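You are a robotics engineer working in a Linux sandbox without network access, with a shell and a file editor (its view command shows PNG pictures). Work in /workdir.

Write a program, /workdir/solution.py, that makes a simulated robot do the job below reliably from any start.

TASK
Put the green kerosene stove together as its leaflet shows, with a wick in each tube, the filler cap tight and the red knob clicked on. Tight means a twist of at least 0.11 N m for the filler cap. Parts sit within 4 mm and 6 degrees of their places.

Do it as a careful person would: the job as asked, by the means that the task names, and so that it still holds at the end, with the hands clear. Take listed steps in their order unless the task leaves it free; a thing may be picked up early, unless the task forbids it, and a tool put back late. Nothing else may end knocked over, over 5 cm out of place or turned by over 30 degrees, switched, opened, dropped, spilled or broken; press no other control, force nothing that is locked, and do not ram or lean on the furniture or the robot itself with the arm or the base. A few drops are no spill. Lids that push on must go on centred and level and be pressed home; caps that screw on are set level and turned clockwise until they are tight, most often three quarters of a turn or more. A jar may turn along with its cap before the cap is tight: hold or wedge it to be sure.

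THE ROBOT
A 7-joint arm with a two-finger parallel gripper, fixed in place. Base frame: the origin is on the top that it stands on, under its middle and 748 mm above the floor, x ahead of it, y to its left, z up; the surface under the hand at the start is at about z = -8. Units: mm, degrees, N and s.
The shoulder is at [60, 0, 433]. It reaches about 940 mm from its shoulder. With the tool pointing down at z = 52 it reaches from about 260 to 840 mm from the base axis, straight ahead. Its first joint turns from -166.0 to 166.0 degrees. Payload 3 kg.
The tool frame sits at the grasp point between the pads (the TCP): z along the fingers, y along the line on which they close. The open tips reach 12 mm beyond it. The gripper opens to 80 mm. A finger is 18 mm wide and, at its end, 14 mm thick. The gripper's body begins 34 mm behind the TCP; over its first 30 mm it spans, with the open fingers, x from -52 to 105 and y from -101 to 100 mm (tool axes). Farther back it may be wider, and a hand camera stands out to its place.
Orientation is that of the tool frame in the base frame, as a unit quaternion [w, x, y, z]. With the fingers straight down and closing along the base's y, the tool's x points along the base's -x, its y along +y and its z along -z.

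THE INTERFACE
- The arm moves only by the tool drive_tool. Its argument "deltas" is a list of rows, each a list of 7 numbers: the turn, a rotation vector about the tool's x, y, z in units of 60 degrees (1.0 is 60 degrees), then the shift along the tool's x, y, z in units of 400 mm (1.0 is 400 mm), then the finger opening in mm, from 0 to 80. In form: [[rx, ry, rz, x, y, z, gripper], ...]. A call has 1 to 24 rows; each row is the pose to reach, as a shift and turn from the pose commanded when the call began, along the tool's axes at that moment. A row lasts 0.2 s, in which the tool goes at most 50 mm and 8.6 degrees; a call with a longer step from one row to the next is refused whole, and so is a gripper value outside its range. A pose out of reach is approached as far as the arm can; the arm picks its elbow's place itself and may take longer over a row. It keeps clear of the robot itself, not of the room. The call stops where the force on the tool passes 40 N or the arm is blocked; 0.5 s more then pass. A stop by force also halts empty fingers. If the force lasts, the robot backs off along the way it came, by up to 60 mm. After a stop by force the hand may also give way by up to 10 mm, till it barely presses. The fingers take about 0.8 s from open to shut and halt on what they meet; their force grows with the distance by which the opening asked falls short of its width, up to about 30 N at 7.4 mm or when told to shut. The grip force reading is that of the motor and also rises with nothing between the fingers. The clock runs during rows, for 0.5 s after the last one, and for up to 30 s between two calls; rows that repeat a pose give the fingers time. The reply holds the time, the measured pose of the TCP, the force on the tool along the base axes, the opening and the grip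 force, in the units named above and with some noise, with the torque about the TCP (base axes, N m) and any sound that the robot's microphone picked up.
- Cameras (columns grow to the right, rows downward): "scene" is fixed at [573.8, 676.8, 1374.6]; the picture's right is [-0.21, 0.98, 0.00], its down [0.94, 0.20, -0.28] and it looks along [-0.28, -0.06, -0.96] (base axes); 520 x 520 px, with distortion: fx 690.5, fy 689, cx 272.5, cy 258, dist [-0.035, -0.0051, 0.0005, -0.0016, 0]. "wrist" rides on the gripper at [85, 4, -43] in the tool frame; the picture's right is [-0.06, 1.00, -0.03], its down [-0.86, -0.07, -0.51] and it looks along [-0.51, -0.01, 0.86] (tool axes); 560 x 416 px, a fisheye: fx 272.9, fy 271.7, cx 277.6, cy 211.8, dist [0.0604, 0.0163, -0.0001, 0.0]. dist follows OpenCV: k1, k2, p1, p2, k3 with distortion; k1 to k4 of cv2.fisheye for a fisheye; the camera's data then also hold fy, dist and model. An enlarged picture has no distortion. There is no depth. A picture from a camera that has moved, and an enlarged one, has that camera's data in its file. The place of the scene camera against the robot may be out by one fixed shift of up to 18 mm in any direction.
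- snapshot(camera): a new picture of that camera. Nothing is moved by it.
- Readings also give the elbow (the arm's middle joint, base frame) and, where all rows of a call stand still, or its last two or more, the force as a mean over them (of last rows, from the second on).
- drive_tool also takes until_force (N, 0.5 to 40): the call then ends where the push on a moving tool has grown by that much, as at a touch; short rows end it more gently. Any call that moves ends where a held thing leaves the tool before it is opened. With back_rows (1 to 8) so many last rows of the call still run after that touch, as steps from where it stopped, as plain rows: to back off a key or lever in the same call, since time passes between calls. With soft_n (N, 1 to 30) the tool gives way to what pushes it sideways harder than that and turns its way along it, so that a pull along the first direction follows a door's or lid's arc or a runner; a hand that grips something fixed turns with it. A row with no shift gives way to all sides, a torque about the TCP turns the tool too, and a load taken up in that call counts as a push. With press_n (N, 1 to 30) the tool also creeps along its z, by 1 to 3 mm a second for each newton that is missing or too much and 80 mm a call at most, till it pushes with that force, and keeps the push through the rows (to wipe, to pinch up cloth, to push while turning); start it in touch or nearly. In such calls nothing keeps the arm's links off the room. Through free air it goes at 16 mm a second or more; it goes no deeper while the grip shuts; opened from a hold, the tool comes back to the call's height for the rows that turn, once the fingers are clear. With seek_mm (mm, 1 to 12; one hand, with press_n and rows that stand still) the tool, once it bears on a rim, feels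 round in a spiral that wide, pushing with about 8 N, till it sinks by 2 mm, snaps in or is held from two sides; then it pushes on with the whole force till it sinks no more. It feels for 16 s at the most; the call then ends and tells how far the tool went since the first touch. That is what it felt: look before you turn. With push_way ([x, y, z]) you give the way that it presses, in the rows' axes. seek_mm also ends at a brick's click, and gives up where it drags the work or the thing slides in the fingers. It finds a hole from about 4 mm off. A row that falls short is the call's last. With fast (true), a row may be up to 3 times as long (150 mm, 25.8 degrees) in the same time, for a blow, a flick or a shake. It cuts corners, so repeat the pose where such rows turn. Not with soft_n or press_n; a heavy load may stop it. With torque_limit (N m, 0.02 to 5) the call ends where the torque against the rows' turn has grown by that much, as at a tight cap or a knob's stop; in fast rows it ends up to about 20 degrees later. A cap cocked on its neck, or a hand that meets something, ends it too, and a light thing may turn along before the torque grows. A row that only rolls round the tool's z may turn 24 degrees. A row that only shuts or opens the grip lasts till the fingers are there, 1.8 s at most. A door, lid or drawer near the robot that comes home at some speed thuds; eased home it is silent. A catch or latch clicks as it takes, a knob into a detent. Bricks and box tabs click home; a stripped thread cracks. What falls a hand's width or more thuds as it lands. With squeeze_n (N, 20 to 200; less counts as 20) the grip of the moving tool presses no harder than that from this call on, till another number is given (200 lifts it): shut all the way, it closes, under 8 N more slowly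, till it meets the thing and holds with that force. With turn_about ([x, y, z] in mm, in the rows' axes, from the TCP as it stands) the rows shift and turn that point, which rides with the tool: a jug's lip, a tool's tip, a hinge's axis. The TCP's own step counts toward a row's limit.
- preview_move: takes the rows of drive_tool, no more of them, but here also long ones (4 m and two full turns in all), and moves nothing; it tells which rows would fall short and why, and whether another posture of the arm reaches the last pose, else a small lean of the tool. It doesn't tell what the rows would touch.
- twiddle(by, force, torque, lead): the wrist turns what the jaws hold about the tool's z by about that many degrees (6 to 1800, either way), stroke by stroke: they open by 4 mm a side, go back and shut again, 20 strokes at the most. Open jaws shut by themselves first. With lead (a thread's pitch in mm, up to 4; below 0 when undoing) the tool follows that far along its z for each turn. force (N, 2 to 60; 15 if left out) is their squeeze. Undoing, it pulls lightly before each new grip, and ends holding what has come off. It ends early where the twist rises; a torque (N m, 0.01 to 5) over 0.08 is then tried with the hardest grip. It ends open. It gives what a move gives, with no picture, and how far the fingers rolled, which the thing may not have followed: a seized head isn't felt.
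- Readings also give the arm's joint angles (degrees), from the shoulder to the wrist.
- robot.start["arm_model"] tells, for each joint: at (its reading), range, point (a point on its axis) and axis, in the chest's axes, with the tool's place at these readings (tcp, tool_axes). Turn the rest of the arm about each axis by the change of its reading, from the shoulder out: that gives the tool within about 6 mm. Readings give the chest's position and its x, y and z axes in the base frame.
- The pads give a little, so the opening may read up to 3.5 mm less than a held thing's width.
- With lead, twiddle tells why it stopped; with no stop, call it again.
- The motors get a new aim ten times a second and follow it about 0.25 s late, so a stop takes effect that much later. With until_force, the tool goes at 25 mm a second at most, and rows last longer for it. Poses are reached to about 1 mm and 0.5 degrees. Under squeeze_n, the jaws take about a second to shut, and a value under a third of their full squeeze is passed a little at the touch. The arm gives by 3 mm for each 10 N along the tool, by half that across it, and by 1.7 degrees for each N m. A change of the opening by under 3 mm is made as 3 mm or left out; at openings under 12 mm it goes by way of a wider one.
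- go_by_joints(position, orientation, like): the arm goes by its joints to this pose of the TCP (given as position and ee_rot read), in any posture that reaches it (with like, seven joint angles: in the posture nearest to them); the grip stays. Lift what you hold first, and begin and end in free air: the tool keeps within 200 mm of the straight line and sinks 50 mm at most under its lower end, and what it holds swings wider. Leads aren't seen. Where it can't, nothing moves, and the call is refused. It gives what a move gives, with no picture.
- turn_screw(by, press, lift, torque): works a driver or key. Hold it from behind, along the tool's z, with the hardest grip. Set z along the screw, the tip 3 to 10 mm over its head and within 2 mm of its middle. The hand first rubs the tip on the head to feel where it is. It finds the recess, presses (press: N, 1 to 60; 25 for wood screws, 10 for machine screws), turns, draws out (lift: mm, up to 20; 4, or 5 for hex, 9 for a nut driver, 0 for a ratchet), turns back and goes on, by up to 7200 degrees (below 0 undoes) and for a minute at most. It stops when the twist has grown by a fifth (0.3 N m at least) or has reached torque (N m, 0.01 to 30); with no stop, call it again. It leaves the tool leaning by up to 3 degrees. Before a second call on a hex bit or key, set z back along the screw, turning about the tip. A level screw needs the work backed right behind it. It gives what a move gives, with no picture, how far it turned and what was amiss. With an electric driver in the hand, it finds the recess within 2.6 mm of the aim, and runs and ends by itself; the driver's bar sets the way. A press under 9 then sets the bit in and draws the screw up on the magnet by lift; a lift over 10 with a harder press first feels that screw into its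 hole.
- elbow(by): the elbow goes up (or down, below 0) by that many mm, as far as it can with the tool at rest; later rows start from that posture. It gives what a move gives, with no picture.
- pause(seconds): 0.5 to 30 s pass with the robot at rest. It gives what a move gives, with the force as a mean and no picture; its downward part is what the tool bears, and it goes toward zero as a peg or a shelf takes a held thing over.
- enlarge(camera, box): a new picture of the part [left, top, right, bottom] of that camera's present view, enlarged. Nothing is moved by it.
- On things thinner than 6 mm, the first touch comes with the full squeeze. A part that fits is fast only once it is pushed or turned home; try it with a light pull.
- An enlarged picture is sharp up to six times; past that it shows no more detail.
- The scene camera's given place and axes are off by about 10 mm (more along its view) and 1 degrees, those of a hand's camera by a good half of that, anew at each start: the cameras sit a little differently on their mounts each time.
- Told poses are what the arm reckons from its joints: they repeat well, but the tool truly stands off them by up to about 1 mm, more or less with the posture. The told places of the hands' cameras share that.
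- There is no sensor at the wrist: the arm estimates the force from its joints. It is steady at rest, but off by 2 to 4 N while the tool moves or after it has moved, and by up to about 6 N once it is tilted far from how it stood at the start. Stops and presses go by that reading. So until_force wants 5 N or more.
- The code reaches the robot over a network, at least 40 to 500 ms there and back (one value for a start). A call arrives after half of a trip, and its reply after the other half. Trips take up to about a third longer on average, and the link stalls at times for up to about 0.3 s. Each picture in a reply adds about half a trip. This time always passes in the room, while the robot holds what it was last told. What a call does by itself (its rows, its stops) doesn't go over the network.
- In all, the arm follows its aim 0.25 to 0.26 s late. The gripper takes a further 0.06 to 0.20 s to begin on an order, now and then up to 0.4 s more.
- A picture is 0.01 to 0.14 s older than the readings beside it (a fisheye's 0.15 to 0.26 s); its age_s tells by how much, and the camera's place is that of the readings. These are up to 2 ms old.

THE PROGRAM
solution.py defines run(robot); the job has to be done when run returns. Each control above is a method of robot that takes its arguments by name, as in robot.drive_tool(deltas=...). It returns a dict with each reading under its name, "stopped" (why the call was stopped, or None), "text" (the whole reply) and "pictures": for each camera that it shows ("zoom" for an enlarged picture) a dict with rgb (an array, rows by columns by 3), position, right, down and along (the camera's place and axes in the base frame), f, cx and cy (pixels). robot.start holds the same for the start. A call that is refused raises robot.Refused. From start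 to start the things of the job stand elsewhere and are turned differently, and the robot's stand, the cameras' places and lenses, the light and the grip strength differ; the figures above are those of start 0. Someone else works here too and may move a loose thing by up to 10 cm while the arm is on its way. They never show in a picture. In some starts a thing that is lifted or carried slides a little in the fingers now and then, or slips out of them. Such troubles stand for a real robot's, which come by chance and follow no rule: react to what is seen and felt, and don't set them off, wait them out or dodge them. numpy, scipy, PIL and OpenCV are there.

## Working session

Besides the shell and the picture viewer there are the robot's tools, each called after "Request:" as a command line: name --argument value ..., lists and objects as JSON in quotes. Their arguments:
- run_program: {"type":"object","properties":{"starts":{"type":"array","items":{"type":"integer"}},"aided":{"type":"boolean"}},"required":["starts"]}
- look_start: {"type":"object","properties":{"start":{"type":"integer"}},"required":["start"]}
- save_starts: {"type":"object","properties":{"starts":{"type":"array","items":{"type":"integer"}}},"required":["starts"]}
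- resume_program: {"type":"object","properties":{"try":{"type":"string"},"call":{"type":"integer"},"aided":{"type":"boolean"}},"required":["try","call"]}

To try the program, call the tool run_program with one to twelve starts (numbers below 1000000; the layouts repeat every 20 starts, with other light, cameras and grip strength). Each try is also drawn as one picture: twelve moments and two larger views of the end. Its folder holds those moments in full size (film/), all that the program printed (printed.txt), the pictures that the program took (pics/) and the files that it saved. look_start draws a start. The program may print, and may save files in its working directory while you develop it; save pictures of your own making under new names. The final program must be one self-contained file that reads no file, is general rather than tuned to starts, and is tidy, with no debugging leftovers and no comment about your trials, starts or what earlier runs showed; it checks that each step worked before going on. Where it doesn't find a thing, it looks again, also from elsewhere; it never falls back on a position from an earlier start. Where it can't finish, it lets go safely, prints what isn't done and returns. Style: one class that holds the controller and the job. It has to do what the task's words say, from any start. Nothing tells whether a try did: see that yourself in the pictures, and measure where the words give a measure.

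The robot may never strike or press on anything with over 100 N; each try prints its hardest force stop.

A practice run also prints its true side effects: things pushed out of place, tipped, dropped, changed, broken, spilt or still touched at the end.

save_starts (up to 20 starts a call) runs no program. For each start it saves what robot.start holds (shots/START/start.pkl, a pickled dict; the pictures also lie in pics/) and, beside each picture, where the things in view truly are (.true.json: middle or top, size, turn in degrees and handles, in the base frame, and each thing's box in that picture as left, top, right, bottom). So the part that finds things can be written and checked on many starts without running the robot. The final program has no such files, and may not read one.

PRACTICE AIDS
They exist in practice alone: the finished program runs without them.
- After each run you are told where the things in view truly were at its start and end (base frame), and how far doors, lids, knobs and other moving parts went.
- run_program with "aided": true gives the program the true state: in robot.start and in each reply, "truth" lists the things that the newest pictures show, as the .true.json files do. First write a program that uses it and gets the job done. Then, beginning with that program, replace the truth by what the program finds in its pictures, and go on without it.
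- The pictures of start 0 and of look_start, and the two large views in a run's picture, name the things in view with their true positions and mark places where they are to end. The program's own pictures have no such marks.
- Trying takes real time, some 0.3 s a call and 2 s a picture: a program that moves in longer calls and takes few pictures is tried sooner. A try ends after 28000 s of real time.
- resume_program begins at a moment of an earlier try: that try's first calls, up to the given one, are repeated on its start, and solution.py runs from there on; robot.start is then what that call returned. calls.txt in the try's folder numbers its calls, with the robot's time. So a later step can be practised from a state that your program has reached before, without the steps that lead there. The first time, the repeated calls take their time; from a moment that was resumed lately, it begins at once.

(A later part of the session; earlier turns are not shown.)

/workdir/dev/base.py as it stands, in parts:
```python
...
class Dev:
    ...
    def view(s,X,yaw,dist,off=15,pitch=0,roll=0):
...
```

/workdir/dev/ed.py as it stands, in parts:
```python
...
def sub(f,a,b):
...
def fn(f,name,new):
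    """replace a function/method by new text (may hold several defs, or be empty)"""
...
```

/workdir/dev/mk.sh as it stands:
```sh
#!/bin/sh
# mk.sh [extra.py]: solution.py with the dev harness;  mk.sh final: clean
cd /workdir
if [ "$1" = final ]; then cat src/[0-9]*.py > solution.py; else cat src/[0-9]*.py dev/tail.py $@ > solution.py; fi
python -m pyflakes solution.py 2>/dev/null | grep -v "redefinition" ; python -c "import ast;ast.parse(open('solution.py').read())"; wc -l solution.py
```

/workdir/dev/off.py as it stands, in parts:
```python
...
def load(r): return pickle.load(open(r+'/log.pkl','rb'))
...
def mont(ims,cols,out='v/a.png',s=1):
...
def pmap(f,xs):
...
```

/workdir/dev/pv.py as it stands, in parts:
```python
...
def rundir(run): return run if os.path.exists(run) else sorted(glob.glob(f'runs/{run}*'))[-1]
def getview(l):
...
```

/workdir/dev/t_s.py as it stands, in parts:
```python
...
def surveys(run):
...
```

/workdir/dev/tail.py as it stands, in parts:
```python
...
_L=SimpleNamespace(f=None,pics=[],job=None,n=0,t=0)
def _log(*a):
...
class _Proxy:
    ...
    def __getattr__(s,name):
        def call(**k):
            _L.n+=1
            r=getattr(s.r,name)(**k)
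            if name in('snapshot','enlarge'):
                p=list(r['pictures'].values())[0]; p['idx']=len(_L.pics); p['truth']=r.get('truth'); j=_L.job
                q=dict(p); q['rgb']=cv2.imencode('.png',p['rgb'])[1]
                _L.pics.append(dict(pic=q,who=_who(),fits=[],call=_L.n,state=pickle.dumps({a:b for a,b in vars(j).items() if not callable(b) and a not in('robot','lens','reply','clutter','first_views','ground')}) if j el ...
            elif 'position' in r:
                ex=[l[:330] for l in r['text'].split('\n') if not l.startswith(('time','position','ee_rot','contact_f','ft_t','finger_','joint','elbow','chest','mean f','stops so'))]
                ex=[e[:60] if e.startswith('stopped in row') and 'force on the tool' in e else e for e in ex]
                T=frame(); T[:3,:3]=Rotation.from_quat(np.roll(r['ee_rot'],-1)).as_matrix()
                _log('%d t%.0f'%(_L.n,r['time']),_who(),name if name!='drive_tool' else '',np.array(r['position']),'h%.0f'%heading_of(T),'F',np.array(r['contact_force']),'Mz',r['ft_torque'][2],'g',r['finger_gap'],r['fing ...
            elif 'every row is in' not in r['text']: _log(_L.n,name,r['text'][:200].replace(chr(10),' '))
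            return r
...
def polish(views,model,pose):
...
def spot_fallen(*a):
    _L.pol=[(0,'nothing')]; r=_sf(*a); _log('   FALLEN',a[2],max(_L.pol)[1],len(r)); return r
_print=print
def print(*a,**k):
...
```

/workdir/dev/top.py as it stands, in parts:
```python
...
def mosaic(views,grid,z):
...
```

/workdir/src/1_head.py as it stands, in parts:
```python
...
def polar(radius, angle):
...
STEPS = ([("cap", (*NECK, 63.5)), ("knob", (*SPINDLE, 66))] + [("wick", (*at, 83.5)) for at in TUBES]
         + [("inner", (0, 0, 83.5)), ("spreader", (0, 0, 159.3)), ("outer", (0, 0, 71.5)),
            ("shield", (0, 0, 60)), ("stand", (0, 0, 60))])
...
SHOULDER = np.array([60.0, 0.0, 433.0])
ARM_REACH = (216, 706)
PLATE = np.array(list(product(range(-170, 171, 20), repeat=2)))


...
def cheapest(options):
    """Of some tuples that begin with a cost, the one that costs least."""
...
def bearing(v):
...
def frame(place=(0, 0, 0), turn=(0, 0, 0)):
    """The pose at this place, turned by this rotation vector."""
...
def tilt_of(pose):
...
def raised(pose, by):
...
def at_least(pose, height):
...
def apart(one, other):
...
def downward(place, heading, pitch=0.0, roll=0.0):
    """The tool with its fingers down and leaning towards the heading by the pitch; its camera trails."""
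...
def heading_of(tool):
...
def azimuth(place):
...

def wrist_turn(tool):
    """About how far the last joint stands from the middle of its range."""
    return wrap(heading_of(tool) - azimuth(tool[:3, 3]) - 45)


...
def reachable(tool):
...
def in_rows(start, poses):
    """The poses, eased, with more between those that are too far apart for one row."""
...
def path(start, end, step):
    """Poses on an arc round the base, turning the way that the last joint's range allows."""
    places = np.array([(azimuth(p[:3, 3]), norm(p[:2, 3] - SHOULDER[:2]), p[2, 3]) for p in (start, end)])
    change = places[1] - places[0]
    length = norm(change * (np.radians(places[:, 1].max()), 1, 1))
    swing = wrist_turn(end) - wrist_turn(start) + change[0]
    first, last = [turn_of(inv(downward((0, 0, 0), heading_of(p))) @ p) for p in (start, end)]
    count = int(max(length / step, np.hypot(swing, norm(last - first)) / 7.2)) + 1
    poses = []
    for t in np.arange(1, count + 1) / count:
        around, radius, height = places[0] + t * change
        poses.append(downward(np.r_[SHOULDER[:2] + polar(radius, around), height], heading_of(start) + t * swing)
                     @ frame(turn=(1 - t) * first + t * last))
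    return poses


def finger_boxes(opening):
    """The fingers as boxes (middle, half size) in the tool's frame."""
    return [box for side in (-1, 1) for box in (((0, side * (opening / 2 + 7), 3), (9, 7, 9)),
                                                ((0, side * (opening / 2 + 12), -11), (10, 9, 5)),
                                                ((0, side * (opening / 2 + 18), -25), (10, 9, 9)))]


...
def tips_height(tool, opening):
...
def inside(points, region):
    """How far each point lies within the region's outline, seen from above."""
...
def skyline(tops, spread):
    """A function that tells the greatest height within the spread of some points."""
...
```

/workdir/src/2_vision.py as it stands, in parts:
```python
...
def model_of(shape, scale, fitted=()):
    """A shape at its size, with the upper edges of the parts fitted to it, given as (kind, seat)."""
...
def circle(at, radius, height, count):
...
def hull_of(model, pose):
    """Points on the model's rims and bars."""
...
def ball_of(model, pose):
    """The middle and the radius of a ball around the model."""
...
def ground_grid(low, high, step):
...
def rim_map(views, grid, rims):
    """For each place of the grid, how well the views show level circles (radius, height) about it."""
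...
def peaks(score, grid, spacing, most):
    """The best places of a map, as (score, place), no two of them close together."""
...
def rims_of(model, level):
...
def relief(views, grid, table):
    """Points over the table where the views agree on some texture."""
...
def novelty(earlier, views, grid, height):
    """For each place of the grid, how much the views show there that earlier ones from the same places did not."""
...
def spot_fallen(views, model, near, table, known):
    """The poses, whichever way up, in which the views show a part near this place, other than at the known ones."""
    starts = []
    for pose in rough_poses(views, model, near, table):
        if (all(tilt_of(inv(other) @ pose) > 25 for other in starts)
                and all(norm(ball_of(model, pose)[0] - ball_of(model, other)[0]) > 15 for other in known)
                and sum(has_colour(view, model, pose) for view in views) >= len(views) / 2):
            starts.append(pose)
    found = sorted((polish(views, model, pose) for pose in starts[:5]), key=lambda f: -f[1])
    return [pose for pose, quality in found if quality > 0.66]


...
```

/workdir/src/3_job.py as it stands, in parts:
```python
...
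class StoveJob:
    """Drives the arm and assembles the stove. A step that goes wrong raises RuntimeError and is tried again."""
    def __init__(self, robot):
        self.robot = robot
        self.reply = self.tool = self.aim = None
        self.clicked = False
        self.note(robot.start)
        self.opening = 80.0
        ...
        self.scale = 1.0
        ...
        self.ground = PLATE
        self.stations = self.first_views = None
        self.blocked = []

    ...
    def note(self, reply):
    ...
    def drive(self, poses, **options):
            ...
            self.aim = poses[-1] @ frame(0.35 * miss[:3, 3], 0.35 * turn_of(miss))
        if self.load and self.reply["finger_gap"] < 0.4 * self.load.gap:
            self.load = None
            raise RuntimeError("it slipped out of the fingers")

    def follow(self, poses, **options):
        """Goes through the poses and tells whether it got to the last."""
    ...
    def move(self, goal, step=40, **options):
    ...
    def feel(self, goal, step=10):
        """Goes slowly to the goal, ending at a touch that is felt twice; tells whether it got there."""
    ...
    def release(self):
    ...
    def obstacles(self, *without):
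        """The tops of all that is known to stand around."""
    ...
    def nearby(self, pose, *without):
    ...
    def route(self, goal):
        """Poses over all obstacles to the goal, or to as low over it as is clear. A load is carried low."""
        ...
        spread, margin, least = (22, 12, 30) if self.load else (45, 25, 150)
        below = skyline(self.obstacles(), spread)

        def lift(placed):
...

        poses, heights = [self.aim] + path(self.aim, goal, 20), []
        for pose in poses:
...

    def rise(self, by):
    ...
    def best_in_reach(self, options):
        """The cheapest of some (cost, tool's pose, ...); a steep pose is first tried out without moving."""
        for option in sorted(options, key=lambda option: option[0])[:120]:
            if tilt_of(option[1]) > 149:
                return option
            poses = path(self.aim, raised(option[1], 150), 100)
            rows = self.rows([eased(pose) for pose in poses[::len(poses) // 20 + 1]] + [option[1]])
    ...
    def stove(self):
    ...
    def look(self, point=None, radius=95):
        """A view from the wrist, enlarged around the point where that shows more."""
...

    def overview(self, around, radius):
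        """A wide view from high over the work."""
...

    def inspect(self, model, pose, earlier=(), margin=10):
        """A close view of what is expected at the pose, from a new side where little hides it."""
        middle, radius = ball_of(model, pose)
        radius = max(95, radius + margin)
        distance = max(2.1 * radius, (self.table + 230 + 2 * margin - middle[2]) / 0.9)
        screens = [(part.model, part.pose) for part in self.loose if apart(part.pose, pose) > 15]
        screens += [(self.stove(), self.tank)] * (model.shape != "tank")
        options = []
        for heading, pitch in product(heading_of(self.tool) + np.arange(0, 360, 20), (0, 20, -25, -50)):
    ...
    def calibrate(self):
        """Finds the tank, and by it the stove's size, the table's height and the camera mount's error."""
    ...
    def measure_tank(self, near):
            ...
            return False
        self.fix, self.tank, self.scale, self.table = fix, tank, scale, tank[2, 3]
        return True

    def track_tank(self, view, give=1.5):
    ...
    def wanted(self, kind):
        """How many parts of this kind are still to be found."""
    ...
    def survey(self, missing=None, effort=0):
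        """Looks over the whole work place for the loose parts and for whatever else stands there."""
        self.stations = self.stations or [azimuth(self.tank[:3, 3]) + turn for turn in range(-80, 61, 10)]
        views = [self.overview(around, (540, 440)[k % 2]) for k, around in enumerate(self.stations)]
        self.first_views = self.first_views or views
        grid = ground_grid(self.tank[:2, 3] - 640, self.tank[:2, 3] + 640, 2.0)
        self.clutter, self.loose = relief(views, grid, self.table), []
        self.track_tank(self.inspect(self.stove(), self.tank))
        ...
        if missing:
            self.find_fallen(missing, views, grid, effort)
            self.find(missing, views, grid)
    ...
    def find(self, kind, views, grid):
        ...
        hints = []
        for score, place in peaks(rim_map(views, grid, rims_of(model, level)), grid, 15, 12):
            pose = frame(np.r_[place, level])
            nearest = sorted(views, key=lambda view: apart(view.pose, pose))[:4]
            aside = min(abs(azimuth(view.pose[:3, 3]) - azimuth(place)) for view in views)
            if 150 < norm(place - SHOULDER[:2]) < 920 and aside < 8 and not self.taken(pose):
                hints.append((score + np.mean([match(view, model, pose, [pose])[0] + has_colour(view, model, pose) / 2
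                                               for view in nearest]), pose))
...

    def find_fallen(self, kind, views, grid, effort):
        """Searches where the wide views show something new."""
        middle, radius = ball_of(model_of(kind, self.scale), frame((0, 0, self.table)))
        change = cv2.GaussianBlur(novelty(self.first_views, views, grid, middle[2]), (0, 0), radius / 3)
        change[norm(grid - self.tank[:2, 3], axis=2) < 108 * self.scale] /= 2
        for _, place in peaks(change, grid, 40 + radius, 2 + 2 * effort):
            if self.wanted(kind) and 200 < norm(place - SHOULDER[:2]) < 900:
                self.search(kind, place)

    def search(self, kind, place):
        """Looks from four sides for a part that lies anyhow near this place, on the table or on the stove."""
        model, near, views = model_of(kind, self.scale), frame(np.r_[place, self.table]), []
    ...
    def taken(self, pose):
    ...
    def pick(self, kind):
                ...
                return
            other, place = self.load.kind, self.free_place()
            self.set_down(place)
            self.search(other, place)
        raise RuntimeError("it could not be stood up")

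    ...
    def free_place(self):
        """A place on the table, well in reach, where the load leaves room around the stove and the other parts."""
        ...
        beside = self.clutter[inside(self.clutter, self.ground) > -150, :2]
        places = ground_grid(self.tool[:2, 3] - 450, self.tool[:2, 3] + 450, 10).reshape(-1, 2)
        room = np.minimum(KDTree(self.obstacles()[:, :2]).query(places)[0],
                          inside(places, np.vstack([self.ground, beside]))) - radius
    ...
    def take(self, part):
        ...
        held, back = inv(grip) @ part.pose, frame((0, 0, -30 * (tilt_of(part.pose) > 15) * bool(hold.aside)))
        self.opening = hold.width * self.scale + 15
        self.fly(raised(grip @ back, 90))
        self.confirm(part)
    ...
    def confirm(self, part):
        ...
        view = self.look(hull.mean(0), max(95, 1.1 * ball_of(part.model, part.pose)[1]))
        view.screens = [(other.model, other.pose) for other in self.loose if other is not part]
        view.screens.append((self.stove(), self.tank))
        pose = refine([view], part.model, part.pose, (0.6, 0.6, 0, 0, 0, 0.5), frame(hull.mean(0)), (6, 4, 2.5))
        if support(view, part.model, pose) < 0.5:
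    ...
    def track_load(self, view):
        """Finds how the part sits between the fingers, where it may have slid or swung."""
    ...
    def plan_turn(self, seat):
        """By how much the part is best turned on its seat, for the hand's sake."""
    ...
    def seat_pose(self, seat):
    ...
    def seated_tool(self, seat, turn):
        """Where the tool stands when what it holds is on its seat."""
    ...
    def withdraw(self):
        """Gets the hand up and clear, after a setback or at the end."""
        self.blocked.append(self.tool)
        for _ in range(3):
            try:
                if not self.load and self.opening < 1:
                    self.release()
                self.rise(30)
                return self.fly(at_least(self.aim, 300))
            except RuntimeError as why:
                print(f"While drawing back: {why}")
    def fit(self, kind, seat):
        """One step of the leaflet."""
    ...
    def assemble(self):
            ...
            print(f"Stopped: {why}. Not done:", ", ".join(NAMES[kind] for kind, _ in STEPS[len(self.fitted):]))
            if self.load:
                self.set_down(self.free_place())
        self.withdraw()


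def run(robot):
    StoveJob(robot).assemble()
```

```bash
cd /workdir && cp -r src dev/src_v2 && cat > dev/p12.py <<'E'
from ed import *
sub(1,'''def finger_boxes(opening):''','''def long_path(start, end, step):
    """Like path, but a tool that leans far stands up for the way between, so that the wrist doesn't flip over."""
    stops = [start] + [downward(p[:3, 3], heading_of(p)) for p in (start, end) if tilt_of(p) < STEEP] + [end]
    return [pose for one, other in zip(stops, stops[1:]) for pose in path(one, other, step)]


def finger_boxes(opening):''')
sub(1,'ARM_REACH = (216, 706)\n','ARM_REACH = (216, 706)\nSTEEP = 149\n')
sub(1,'''def wrist_turn(tool):''','''def around_base(around, radius, height):
    return np.r_[SHOULDER[:2] + polar(radius, around), height]


def distance_out(place):
    return float(norm(place[:2] - SHOULDER[:2]))


def wrist_turn(tool):''')
sub(1,'''(azimuth(p[:3, 3]), norm(p[:2, 3] - SHOULDER[:2]), p[2, 3])''','''(azimuth(p[:3, 3]), distance_out(p[:3, 3]), p[2, 3])''')
sub(1,'''    poses = []
    for t in np.arange(1, count + 1) / count:
        around, radius, height = places[0] + t * change
        poses.append(downward(np.r_[SHOULDER[:2] + polar(radius, around), height], heading_of(start) + t * swing)
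                     @ frame(turn=(1 - t) * first + t * last))
    return poses
''','''    return [downward(around_base(*places[0] + t * change), heading_of(start) + t * swing)
            @ frame(turn=(1 - t) * first + t * last) for t in np.arange(1, count + 1) / count]
''')
sub(3,'[self.aim] + path(self.aim, goal, 20), []','[self.aim] + long_path(self.aim, goal, 20), []')
sub(3,'''        below = skyline(self.obstacles(), spread)
''','''        unseen = [around_base(around, radius, 280) for around in (self.stations[0] - 20, self.stations[-1] + 20)
                  for radius in range(100, 1000, 10)]
        below = skyline(np.vstack([self.obstacles(), unseen]), spread)
''')
fn(3,'swing','''
    def go_by_joints(self, goal, like):
        turn = np.roll(Rotation.from_matrix(goal[:3, :3]).as_quat(), 1)
        try:
            self.note(self.robot.go_by_joints(position=goal[:3, 3].tolist(), orientation=turn.tolist(), like=like))
        except self.robot.Refused:
            self.move(goal)

    def swing(self, goal):
        """Climbs, and goes by the joints to a pose high in the air, into the posture with the elbow straight up."""
        place = self.tool[:3, 3]
        high = downward(around_base(azimuth(place), np.clip(distance_out(place), 380, 620), 380), heading_of(self.tool))
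        if place[2] < 340 and not self.follow(self.route(high)):
            if self.reply["stopped"]:
                raise RuntimeError("the hand was stopped on its way up")
            self.go_by_joints(high, self.reply["joint angles"])
        self.go_by_joints(goal, [azimuth(goal[:3, 3]), 0, 0, 110, 0, 70, -45 - wrist_turn(goal)])
''')
fn(3,'fly','''
    def wound_up(self):
        aside = polar(1, azimuth(self.tool[:3, 3]) + 90) @ (self.reply["elbow"] - SHOULDER)[:2]
        return abs(aside) > 110 or abs(self.reply["joint angles"][2]) > 60 or abs(self.reply["joint angles"][4]) > 110

    def fly(self, goal):
        """Goes along the route to the goal, setting right an arm that has wound up."""
        for again in (False, True):
            if again or self.wound_up() and not self.load:
                around = azimuth(self.tool[:3, 3])
                self.swing(downward(around_base(around, 520, 400), around + 45 + wrist_turn(goal)))
            if self.follow(self.route(goal)) or not self.reply["stopped"] and self.follow(self.route(goal)):
                return
            if self.reply["stopped"]:
                break
        self.blocked.append(goal)
        raise RuntimeError("the hand was stopped on its way")
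''')
sub(3,'''            if tilt_of(option[1]) > 149:
                return option
            poses = path(self.aim''','''            if tilt_of(option[1]) > STEEP:
                return option
            poses = long_path(self.aim''')
fn(3,'overview','''
    def hover(self, around, radius, height, target):
        """Brings the camera high over the work, looking at the table the target's distance out."""
        slant = np.degrees(np.arctan2(target - radius, height) - np.arctan2(-self.mount[0, 2], self.mount[2, 2]))
        self.swing(downward(around_base(around, radius, height), around, slant) @ frame(-self.mount[:3, 3]))

    def overview(self, around, radius):
        self.hover(around, radius, 540, 520)
        return self.look()

    def screens(self, *without):
        """What may hide things in a view."""
        parts = [part for part in self.loose if all(apart(part.pose, pose) > 15 for pose in without)]
        return [(part.model, part.pose) for part in parts] + [(self.stove(), self.tank)]
''')
sub(3,'''    def inspect(self, model, pose, earlier=(), margin=10):''','''    def inspect(self, model, pose, earlier=()):''')
sub(3,'''        radius = max(95, radius + margin)
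        distance = max(2.1 * radius, (self.table + 230 + 2 * margin - middle[2]) / 0.9)
        screens = [(part.model, part.pose) for part in self.loose if apart(part.pose, pose) > 15]
        screens += [(self.stove(), self.tank)] * (model.shape != "tank")
''','''        radius = max(95, radius + 10)
        distance = max(2.1 * radius, (self.table + 250 - middle[2]) / 0.9)
        screens = self.screens(pose)[:-1] if model.shape == "tank" else self.screens(pose)
''')
sub(3,'''        view.screens = [(other.model, other.pose) for other in self.loose if other is not part]
        view.screens.append((self.stove(), self.tank))
''','''        view.screens = self.screens(part.pose)
''')
sub(3,'''        self.fix, self.tank, self.scale, self.table = fix, tank, scale, tank[2, 3]
''','''        self.fix, self.tank, self.scale, self.table = fix, tank, scale, tank[2, 3]
        self.stations = azimuth(tank[:3, 3]) + np.arange(-80, 61, 10)
''')
sub(3,'''        self.stations = self.stations or [azimuth(self.tank[:3, 3]) + turn for turn in range(-80, 61, 10)]
''','')
sub(3,'''        grid = ground_grid(self.tank[:2, 3] - 640, self.tank[:2, 3] + 640, 2.0)
''','''        rim = np.array([around_base(around + more, 960, 0) for around in self.stations for more in (-20, 0, 20)])
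        grid = ground_grid(rim.min(0), rim.max(0), 2.0)
''')
sub(3,'''            aside = min(abs(azimuth(view.pose[:3, 3]) - azimuth(place)) for view in views)
            if 150 < norm(place - SHOULDER[:2]) < 920 and aside < 8 and not self.taken(pose):
''','''            if not self.taken(pose):
''')
sub(3,'''peaks(rim_map(views, grid, rims_of(model, level)), grid, 15, 12):''','''peaks(rim_map(views, grid, rims_of(model, level)) * self.surveyed(grid), grid, 15, 12):''')
fn(3,'find_fallen','''
    def find_fallen(self, kind, views, grid, effort):
        """Searches where the wide views show something new, the nearer to where the part was lost the sooner."""
        middle, radius = ball_of(model_of(kind, self.scale), frame((0, 0, self.table)))
        change = cv2.GaussianBlur(novelty(self.first_views, views, grid, middle[2]), (0, 0), radius / 3)
        change[norm(grid - self.tank[:2, 3], axis=2) < 108 * self.scale] /= 2
        change = change * self.surveyed(grid) / (1 + (norm(grid - self.last_held[:2], axis=2) / 500) ** 2)
        for _, place in peaks(change, grid, 40 + radius, 2 + 2 * effort):
            if self.wanted(kind):
                self.search(kind, place, 0.85 - 0.06 * effort)
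''')
fn(3,'search','''
    def search(self, kind, place, least=0.72):
        """Looks from four sides for a part that lies anyhow near this place, on the table or on the stove."""
        model, near, views = model_of(kind, self.scale), frame(np.r_[place, self.table]), []
        (middle, radius), out = ball_of(model, near), distance_out(place)
        for aside, back in ((-230, 80), (0, -80), (0, 270), (230, 80)):
            around = np.clip(azimuth(place) + bearing((out, aside)), self.stations[0] - 10, self.stations[-1] + 10)
            self.hover(around, np.clip(out - back, 330, 680), 430, out)
            views.append(self.look(middle, radius + 75))
            views[-1].screens = self.screens()
        known = [self.seat_pose(seat) for other, seat in self.fitted if other == kind]
        known += [part.pose for part in self.loose if part.kind == kind]
        for height in (0, 55, 110) if apart(near, self.tank) < 150 + radius else (0,):
            for pose, quality in spot_fallen(views, model, near[:3, 3] + (0, 0, height), self.table, known):
                if quality > least and hull_of(model, pose)[:, 2].min() < self.table + height + 35:
                    return self.loose.append(SimpleNamespace(kind=kind, model=model, pose=pose))

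    def surveyed(self, places, margin=-8):
        """Which places lie in the arm's reach and, by this angle, inside the sector that the wide views cover."""
        x, y = np.moveaxis(places - SHOULDER[:2], -1, 0)
        aside = np.abs(np.degrees(np.arctan2(y, x)) - self.stations.mean())
        return (aside < np.ptp(self.stations) / 2 - margin) & (np.abs(np.hypot(x, y) - 535) < 385)
''')
sub(2,'''    found = sorted((polish(views, model, pose) for pose in starts[:5]), key=lambda f: -f[1])
    return [pose for pose, quality in found if quality > 0.66]''','''    return sorted((polish(views, model, pose) for pose in starts[:5]), key=lambda f: -f[1])''')
sub(2,'''"""The poses, whichever way up, in which the views show a part near this place, other than at the known ones."""''','''"""Where else than at the known poses the views show a part, whichever way up, as (pose, support), best first."""''')
sub(3,'''        self.stations = self.first_views = None
''','''        self.stations = self.first_views = self.last_held = None
''')
sub(3,'''        places = ground_grid(self.tool[:2, 3] - 450, self.tool[:2, 3] + 450, 10).reshape(-1, 2)
''','''        places = ground_grid(self.tool[:2, 3] - 600, self.tool[:2, 3] + 600, 10)
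        places = places[self.surveyed(places, 15)]
''')
sub(3,'''        self.blocked.append(self.tool)
        for _ in range(3):
            try:
                if not self.load and self.opening < 1:
                    self.release()
                self.rise(30)
                return self.fly(at_least(self.aim, 300))''','''        self.blocked.append(self.tool)
        self.last_held = self.tool[:3, 3]
        for _ in range(3):
            try:
                if not self.load and self.opening < 1:
                    self.release()
                self.rise(30)
                return self.fly(at_least(self.aim, 300))''')
E
cd dev && python p12.py && cd .. && sed -i "s/_log('   FALLEN',a\[2\],max(_L.pol)\[1\],len(r))/_log('   FALLEN',a[2],max(_L.pol)[1])/; s/'j%.0f,%.0f,%.0f,%.0f'%tuple(np.array(r\['joint angles'\])\[\[0,1,2,6\]\])/'j%.0f,%.0f,%.0f,%.0f,%.0f,%.0f'%tuple(np.array(r['joint angles'])[[0,1,2,4,5,6]])/" dev/tail.py && dev/mk.sh && cat dev/off.py dev/pv.py | head -50
```

```text
1506 solution.py
import pickle,glob,sys,time,os
os.environ.setdefault('OMP_NUM_THREADS','1'); os.environ.setdefault('OPENBLAS_NUM_THREADS','1')
for f in sorted(glob.glob('/workdir/src/[0-9]*.py')): exec(compile(open(f).read(),f,'exec'))
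np.set_printoptions(precision=2,suppress=True,linewidth=170)
RUNS=sorted(glob.glob('runs/011_*')+glob.glob('runs/012_*'))
NM={'cap':'filler cap','knob':'wick knob','spreader':'flame spreader','stand':'pot stand','shield':'heat shield','outer':'outer flame sleeve','inner':'inner flame sleeve','wick':'stove wick','tank':'stove tank'}
def load(r): return pickle.load(open(r+'/log.pkl','rb'))
def overlay(view,model,pose,im=None,col=(255,255,0)):
    if im is None: im=np.ascontiguousarray(view.lens['rgb'][...,::-1])
    for u in project(view,carry(pose,outline(model,pose,view)[0])): cv2.circle(im,tuple(np.round(u*16).astype(int).tolist()),14,col,-1,cv2.LINE_AA,4)
    return im
def mont(ims,cols,out='v/a.png',s=1):
    h=max(i.shape[0] for i in ims); w=max(i.shape[1] for i in ims)
    ims=[cv2.copyMakeBorder(i,0,h-i.shape[0],0,w-i.shape[1],cv2.BORDER_CONSTANT) for i in ims]
    while len(ims)%cols: ims.append(np.zeros_like(ims[0]))
    m=np.vstack([np.hstack(ims[k:k+cols]) for k in range(0,len(ims),cols)])
    cv2.imwrite(out,cv2.resize(m,None,fx=s,fy=s,interpolation=cv2.INTER_AREA))
def pmap(f,xs):
    import multiprocessing as mp
    cv2.setNumThreads(0)
    with mp.Pool(2) as p: return p.map(f,xs,1)
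# pv.py RUN cols idx... : logged pictures with the fitted outlines (env S, O, RAW=1, ALL=1, C=crop half size about the fit)
from off import *
def rundir(run): return run if os.path.exists(run) else sorted(glob.glob(f'runs/{run}*'))[-1]
def getview(l):
    p=dict(l['pic']); p['rgb']=cv2.imdecode(p['rgb'],1); st=SimpleNamespace(**pickle.loads(l['state'])) if l['state'] else None
    v=make_view(p,st.fix if st else np.eye(4))
    if st: v.tool=v.told@inv(st.mount); blank_hand(v,v.tool,l['gap'])
    return v,st
if __name__=='__main__':
    ims=[]; L=None
    for a in [sys.argv[1]+':']+sys.argv[3:]:
        if a.endswith(':'): L=load(rundir(a[:-1]))['pics']; continue
        i=int(a); l=L[i]; v,st=getview(l); k=float(os.environ.get('K',1))
        im=cv2.resize(v.lens['rgb'][...,::-1],None,fx=k,fy=k,interpolation=cv2.INTER_CUBIC)
        best={}
        for n,f in enumerate(l['fits']):
            key=n if os.environ.get('ALL') else f[0].shape
            if key not in best or f[2]>best[key][2]: best[key]=f
        for (m,p,q,sc),col in zip(best.values(),[(255,255,0),(255,0,255),(0,255,255)]*20):
            v.screens=sc; pts=outline(m,p,v)[0]
            if not os.environ.get('RAW') and len(pts):
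                for u in project(v,carry(p,pts)): cv2.circle(im,tuple(np.round(((u+.5)*k-.5)*16).astype(int).tolist()),12,col,-1,cv2.LINE_AA,4)
        if os.environ.get('C') and best:
            m,p=list(best.values())[0][:2]; h=int(int(os.environ['C'])*k); u=project(v,hull_of(m,p)).mean(0)*k
            im=cv2.getRectSubPix(im,(2*h,2*h),(float(round(u[0]))+.5,float(round(u[1]))+.5))
        cv2.putText(im,'%d %s %s'%(i,l['who'][:14],' '.join('%.2f'%f[2] for f in best.values())),(4,16),0,0.55,(0,255,255),2); ims.append(im)
    mont(ims,int(sys.argv[2]),os.environ.get('O','v/a.png'),float(os.environ.get('S',1)))
```

```bash
cd /workdir && cat > dev/p13.py <<'E'
from ed import *
sub(3,'''        self.last_held = self.tool[:3, 3]
        for _ in range(3):''','''        for _ in range(3):''')
sub(3,'self.stations = self.first_views = self.last_held = None\n','self.stations = self.first_views = None\n        self.last_seen = self.tool\n')
sub(3,'self.last_held[:2]','self.last_seen[:2, 3]')
sub(3,'''        if self.load and self.reply["finger_gap"] < 0.4 * self.load.gap:
            self.load = None
            raise RuntimeError("it slipped out of the fingers")
''','''        if self.load:
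            self.last_seen = self.tool
            if self.reply["finger_gap"] < 0.4 * self.load.gap:
                self.load = None
                raise RuntimeError("it slipped out of the fingers")
''')
sub(3,'''        self.opening = hold.width * self.scale + 15
        self.fly(raised(grip @ back, 90))''','''        self.opening, self.last_seen = hold.width * self.scale + 15, part.pose
        self.fly(raised(grip @ back, 90))''')
E
cd dev && python p13.py && cd .. && cat > dev/t_fp.py <<'E'
from top import *
def one(run):
    S=surveys(run)[0]; views=[getview(l)[0] for l in S]; D=load(rundir(run))
    l=[l for l in D['pics'] if l['who'].startswith('confirm')][0]; st=getview(l)[1]
    j=StoveJob.__new__(StoveJob); vars(j).update(vars(st)); j.stations=azimuth(j.tank[:3,3])+np.arange(-80,61,10)
    rim = np.array([around_base(around + more, 960, 0) for around in j.stations for more in (-20, 0, 20)]); g=ground_grid(rim.min(0), rim.max(0), 2.0)
    t=time.time(); j.clutter=relief(views,g,j.table); t=time.time()-t; j.ground=PLATE
    for model, pose in [(part.model, part.pose) for part in j.loose] + [(j.stove(), j.tank)]:
        j.clutter = j.clutter[inside(j.clutter, hull_of(model, pose)) < -14]; j.ground = np.vstack([j.ground, hull_of(model, pose)[:, :2]])
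    grid=ground_grid(rim.min(0),rim.max(0),3); im=mosaic(views,grid,st.table); P=lambda p:tuple(((p[:2]-grid[0,0])/3).astype(int).tolist())
    for p in j.clutter: cv2.circle(im,P(p),0,(255,int(min(255,p[2])),0))
    L=j.loose
    for p in L:
        if p.kind in('cap','inner','stand','shield'):
            j.loose=[q for q in L if q is not p]; j.load=p; j.tool=p.pose; f=j.free_place(); cv2.circle(im,P(f),int(rims_of(p.model,0)[0][0]/3),(0,255,255),1); cv2.line(im,P(f),P(p.pose[:3,3]),(0,255,255))
    print(run,g.shape,t); return im[::-1]
mont(pmap(one,sys.argv[1:]),3)
E
python dev/t_fp.py 022_start15 022_start18 022_start16 022_start4 019_start3 019_start5 019_start6 019_start7 019_start8
```

```text
022_start18 (724, 894, 2) 9.068545818328857
022_start4 (624, 938, 2) 8.056175947189331
019_start3 (906, 701, 2) 7.384812116622925
019_start7 (674, 918, 2) 6.957294702529907
022_start15 (642, 933, 2) 8.891363143920898
022_start16 (930, 648, 2) 8.404737949371338
019_start5 (595, 945, 2) 6.625773191452026
019_start6 (658, 926, 2) 6.792751789093018
019_start8 (892, 727, 2) 7.465148448944092
```

View /workdir/v/a.png

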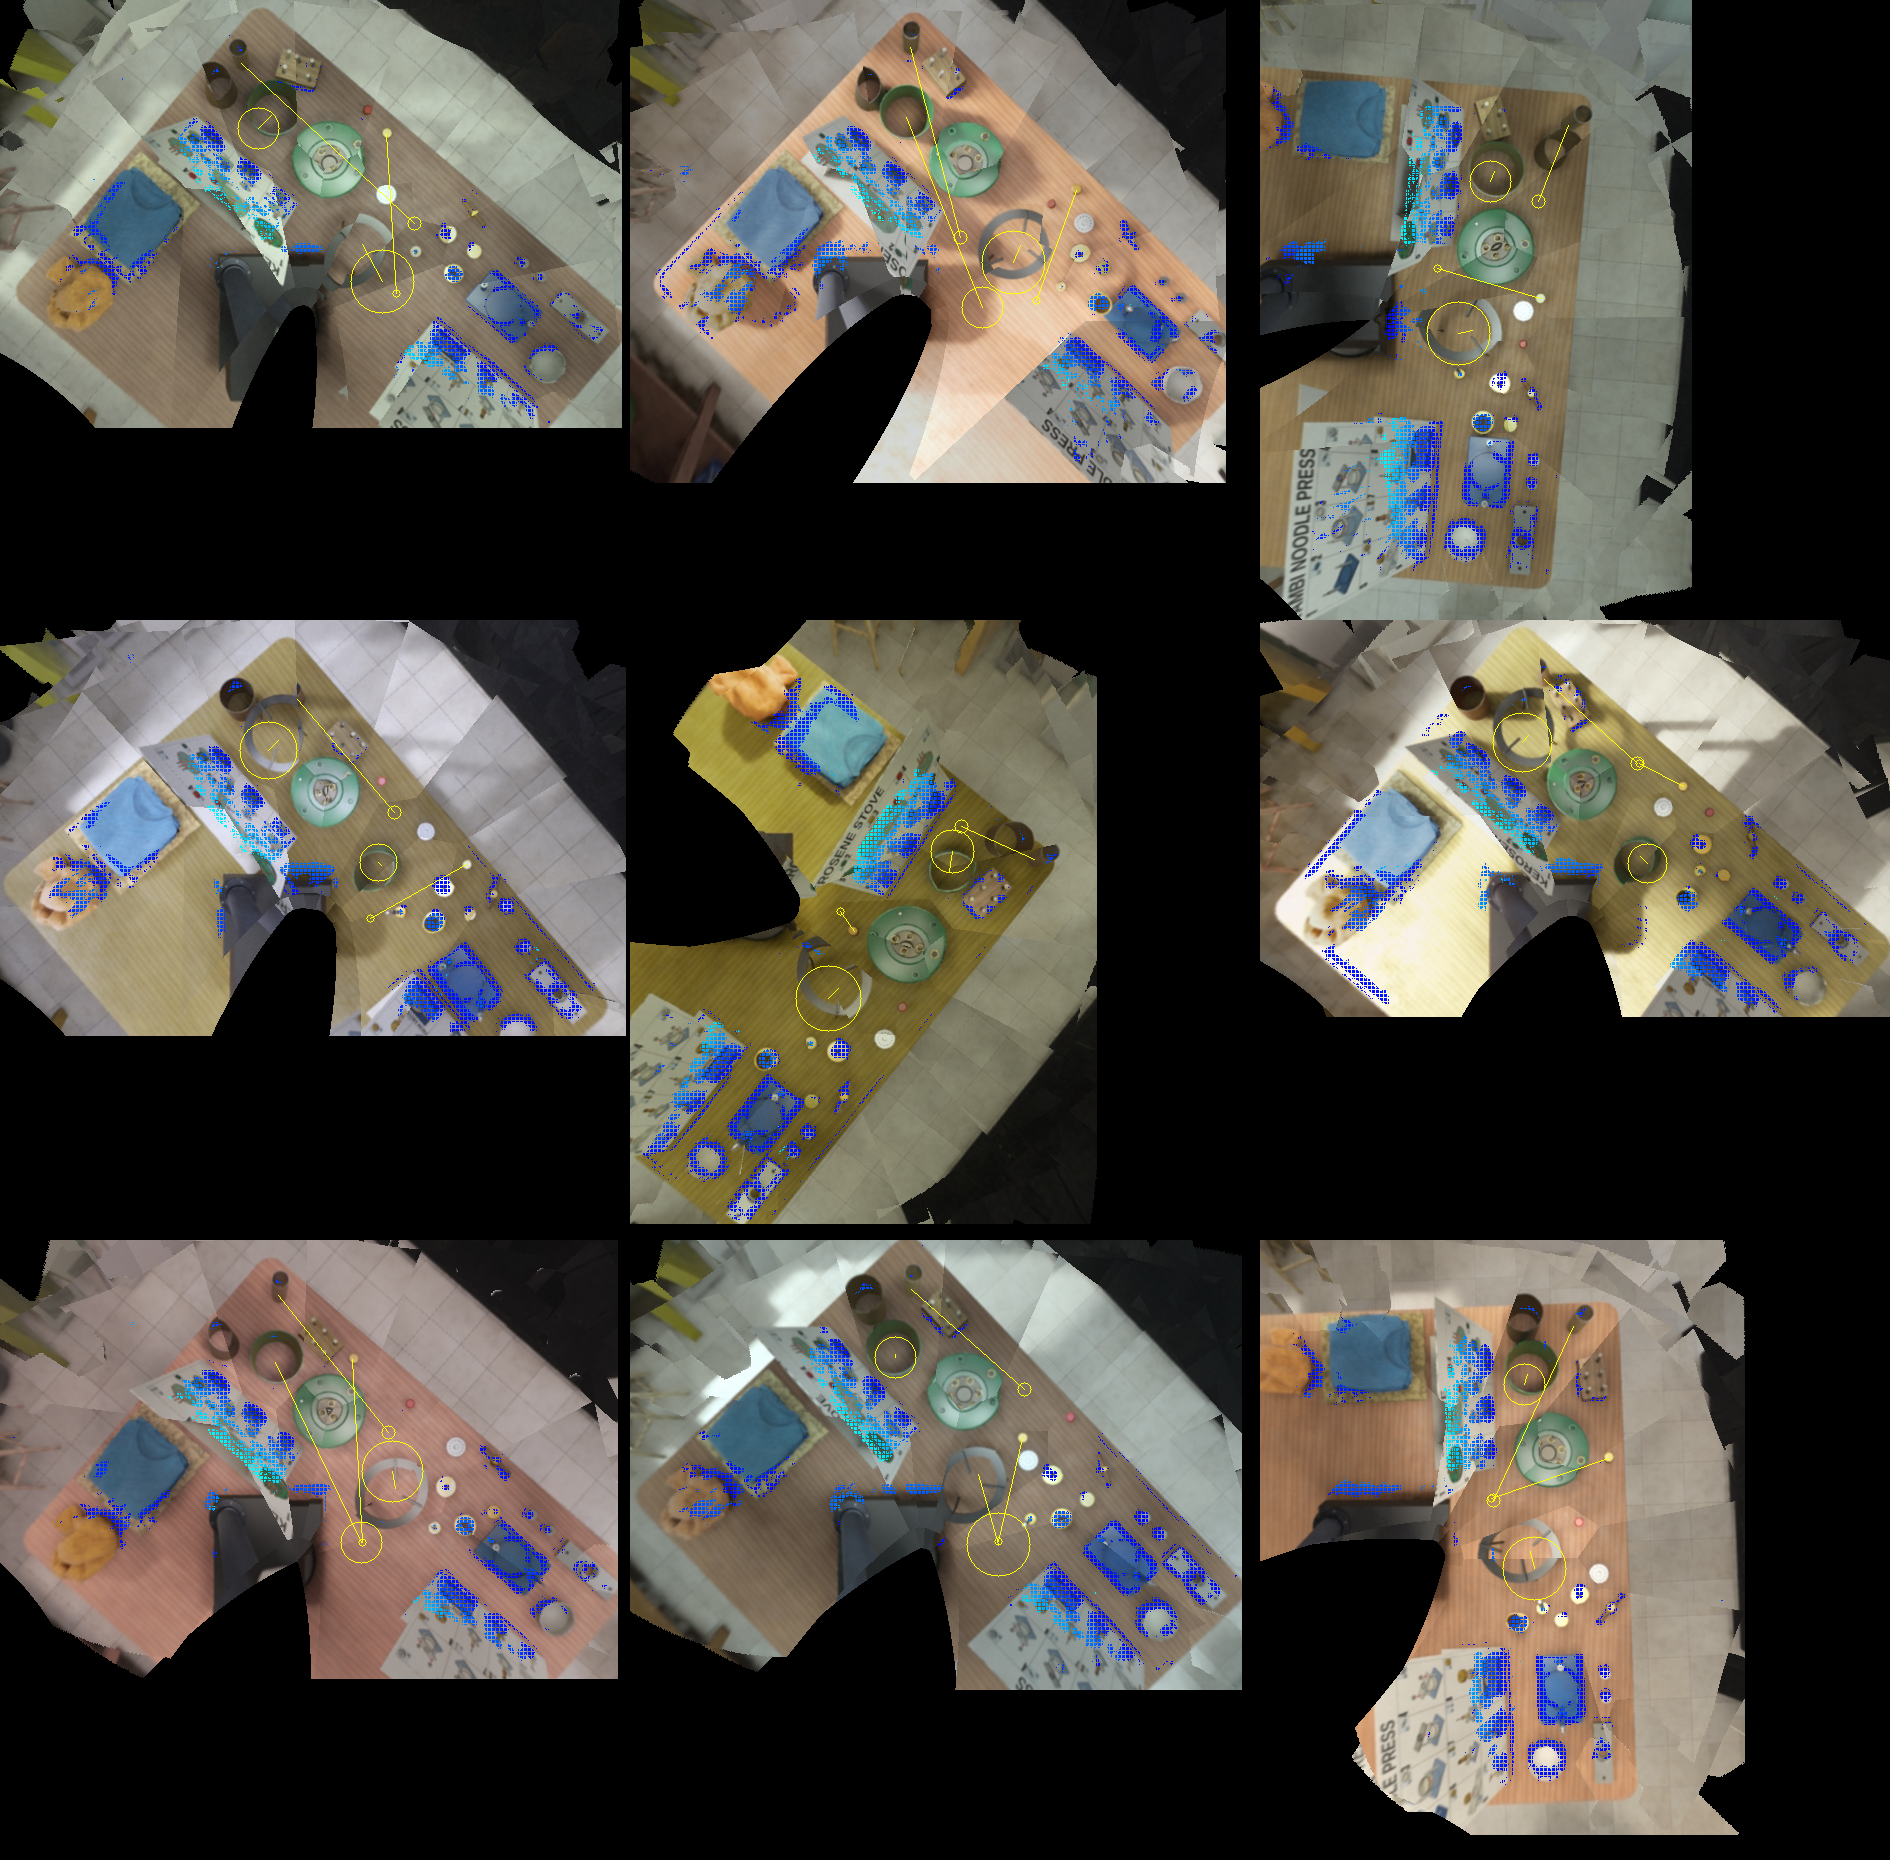

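```bash
cd /workdir && cat > dev/p14.py <<'E'
from ed import *
sub(3,'(self.stations[0] - 20, self.stations[-1] + 20)','(self.stations[0] - 10, self.stations[-1] + 10)')
fn(3,'free_place','''
    def free_places(self):
        """Places on the table where the load leaves room around the stove and the other parts, as (cost, place)."""
        radius = max(40, rims_of(self.load.model, 0)[0][0] if self.load.kind != "wick" else 0)
        beside = self.clutter[inside(self.clutter, self.ground) > -150, :2]
        grid = ground_grid(self.tool[:2, 3] - 600, self.tool[:2, 3] + 600, 10)
        places = grid.reshape(-1, 2)
        room = np.minimum(KDTree(self.obstacles()[:, :2]).query(places)[0],
                          inside(places, np.vstack([self.ground, beside]))) - radius
        cost = (norm(places - self.tool[:2, 3], axis=1) / 40 + np.abs(norm(places - SHOULDER[:2], axis=1) - 520) / 20
                + np.maximum(60 - room, 0) / 4 + 5 * np.maximum(15 - room, 0))
        for pose, wanted in [(part.pose, 100) for part in self.loose] + [(self.tank, 160)]:
            cost += np.maximum(wanted + radius - norm(places - pose[:2, 3], axis=1), 0) / 3
        merit = self.surveyed(grid, 15) / (1 + cost.reshape(grid.shape[:2]))
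        return [(1 / score, place) for score, place in peaks(merit, grid, 50, 5)]
''')
fn(3,'set_down','''
    def set_down(self):
        """Sets what the hand holds on the table, as nearly upright as the hand allows, and tells where."""
        self.track_load(self.look())
        options = []
        for cost, place in self.free_places():
            points = self.nearby(frame(np.r_[place, self.table]))
            for heading, pitch in product(range(0, 360, 20), range(-81, 82, 3)):
                pose = downward((0, 0, 0), heading, pitch) @ self.load.held
                foot = np.r_[ball_of(self.load.model, pose)[0][:2], hull_of(self.load.model, pose)[:, 2].min()]
                tool = downward(np.r_[place, self.table] - foot, heading, pitch)
                tool = raised(tool, max(0, self.table + 1.5 - tips_height(tool, 0)))
                if reachable(tool) and tilt_of(pose) < 185 - tilt_of(self.load.held):
                    strain = self.strain(tool, self.load.gap + 10, points)
                    options.append((cost / 2 + strain + tilt_of(pose) / 2, tool, place))
        _, tool, place = self.best_in_reach(options)
        self.fly(tool)
        self.feel(tool, 3)
        self.release()
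        self.move(self.aim @ frame((0, 0, -35)), 6)
        self.rise(100)
        return place
''')
sub(3,'''            other, place = self.load.kind, self.free_place()
            self.set_down(place)
            self.search(other, place)
''','''            self.search(self.load.kind, self.set_down())
''')
sub(3,'self.set_down(self.free_place())','self.set_down()')
E
cd dev && python p14.py && cd .. && cat > dev/x5.py <<'E'
def _main(j):
    j.calibrate(); j.survey(); rng=np.random.default_rng(int(abs(j.tank[0,3])*1000)); done=set(); place=j.place
    def dropping(kind,seat):
        if kind in done: return place(kind,seat)
        done.add(kind); R=in_rows(j.aim,j.route(j.seated_tool(seat,j.plan_turn(j.seat_pose(seat))))); k=int(rng.integers(1,max(2,len(R)-2)))
        j.follow(R[:k]); t=rng.choice([0,0,-15,15]); _log('INJECT',kind,'%d/%d'%(k,len(R)),t,'h %.0f'%(hull_of(j.load.model,j.tool@j.load.held)[:,2].min()-j.table))
        if t: j.follow([raised(j.aim@frame(turn=(0,t,0)),8)])
        j.opening,j.load=j.load.gap+8,None; j.follow([raised(p@frame(turn=(0,t,0)),8*bool(t)) for p in R[k:k+2]]); j.last_seen=j.tool
        raise RuntimeError('injected')
    j.place=dropping; j.tighten=lambda seat:None; home=j.is_home; j.is_home=lambda p,s:home(p,s) or (p is not None and s==STEPS[0][1])
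    ch=j.choose; j.choose=lambda k:([p for p in j.loose if p.model.shape=='wick'==k] or [ch(k)])[0]
    for kind,seat in STEPS[:3]+STEPS[8:]:
        try: j.fit(kind,seat); _log('RESULT ok',kind)
        except RuntimeError as e: _log('RESULT FAIL',kind); break
_print=lambda *a,**k:(_L.f.write(' '.join(map(str,a))+'\n'),_L.f.flush()) if 'file' in k else None
E
cat >> dev/tail.py <<'E'
_bir=StoveJob.best_in_reach
def _b(self,options):
    r=_bir(self,options)
    if sys._getframe(1).f_code.co_name=='set_down': _log('  > set_down %s cost %.1f (best %.1f) turn %.0f tilt %.0f part tilt %.0f'%(self.load.kind,r[0],cheapest(options)[0],wrist_turn(r[1]),180-tilt_of(r[1]),tilt_of(r[1]@self.load.held)),r[2])
    return r
StoveJob.best_in_reach=_b
E
cat > dev/rs.sh <<'E'
#!/bin/sh
# rs.sh RUNno: events per start
for d in runs/$1*; do echo "== ${d#runs/} $(grep -n 'RESULT\|!!\|INJECT' $d/dev.txt | grep -v injected | cut -c1-70 | sed 's/!! [a-z ]*: /!/; s/[0-9]*:RESULT ok.*/ok/; s/RESULT //; s/INJECT /+/' | tr '\n' '|')"; done
E
chmod +x dev/rs.sh; dev/mk.sh dev/x5.py
```

```text
1532 solution.py
```

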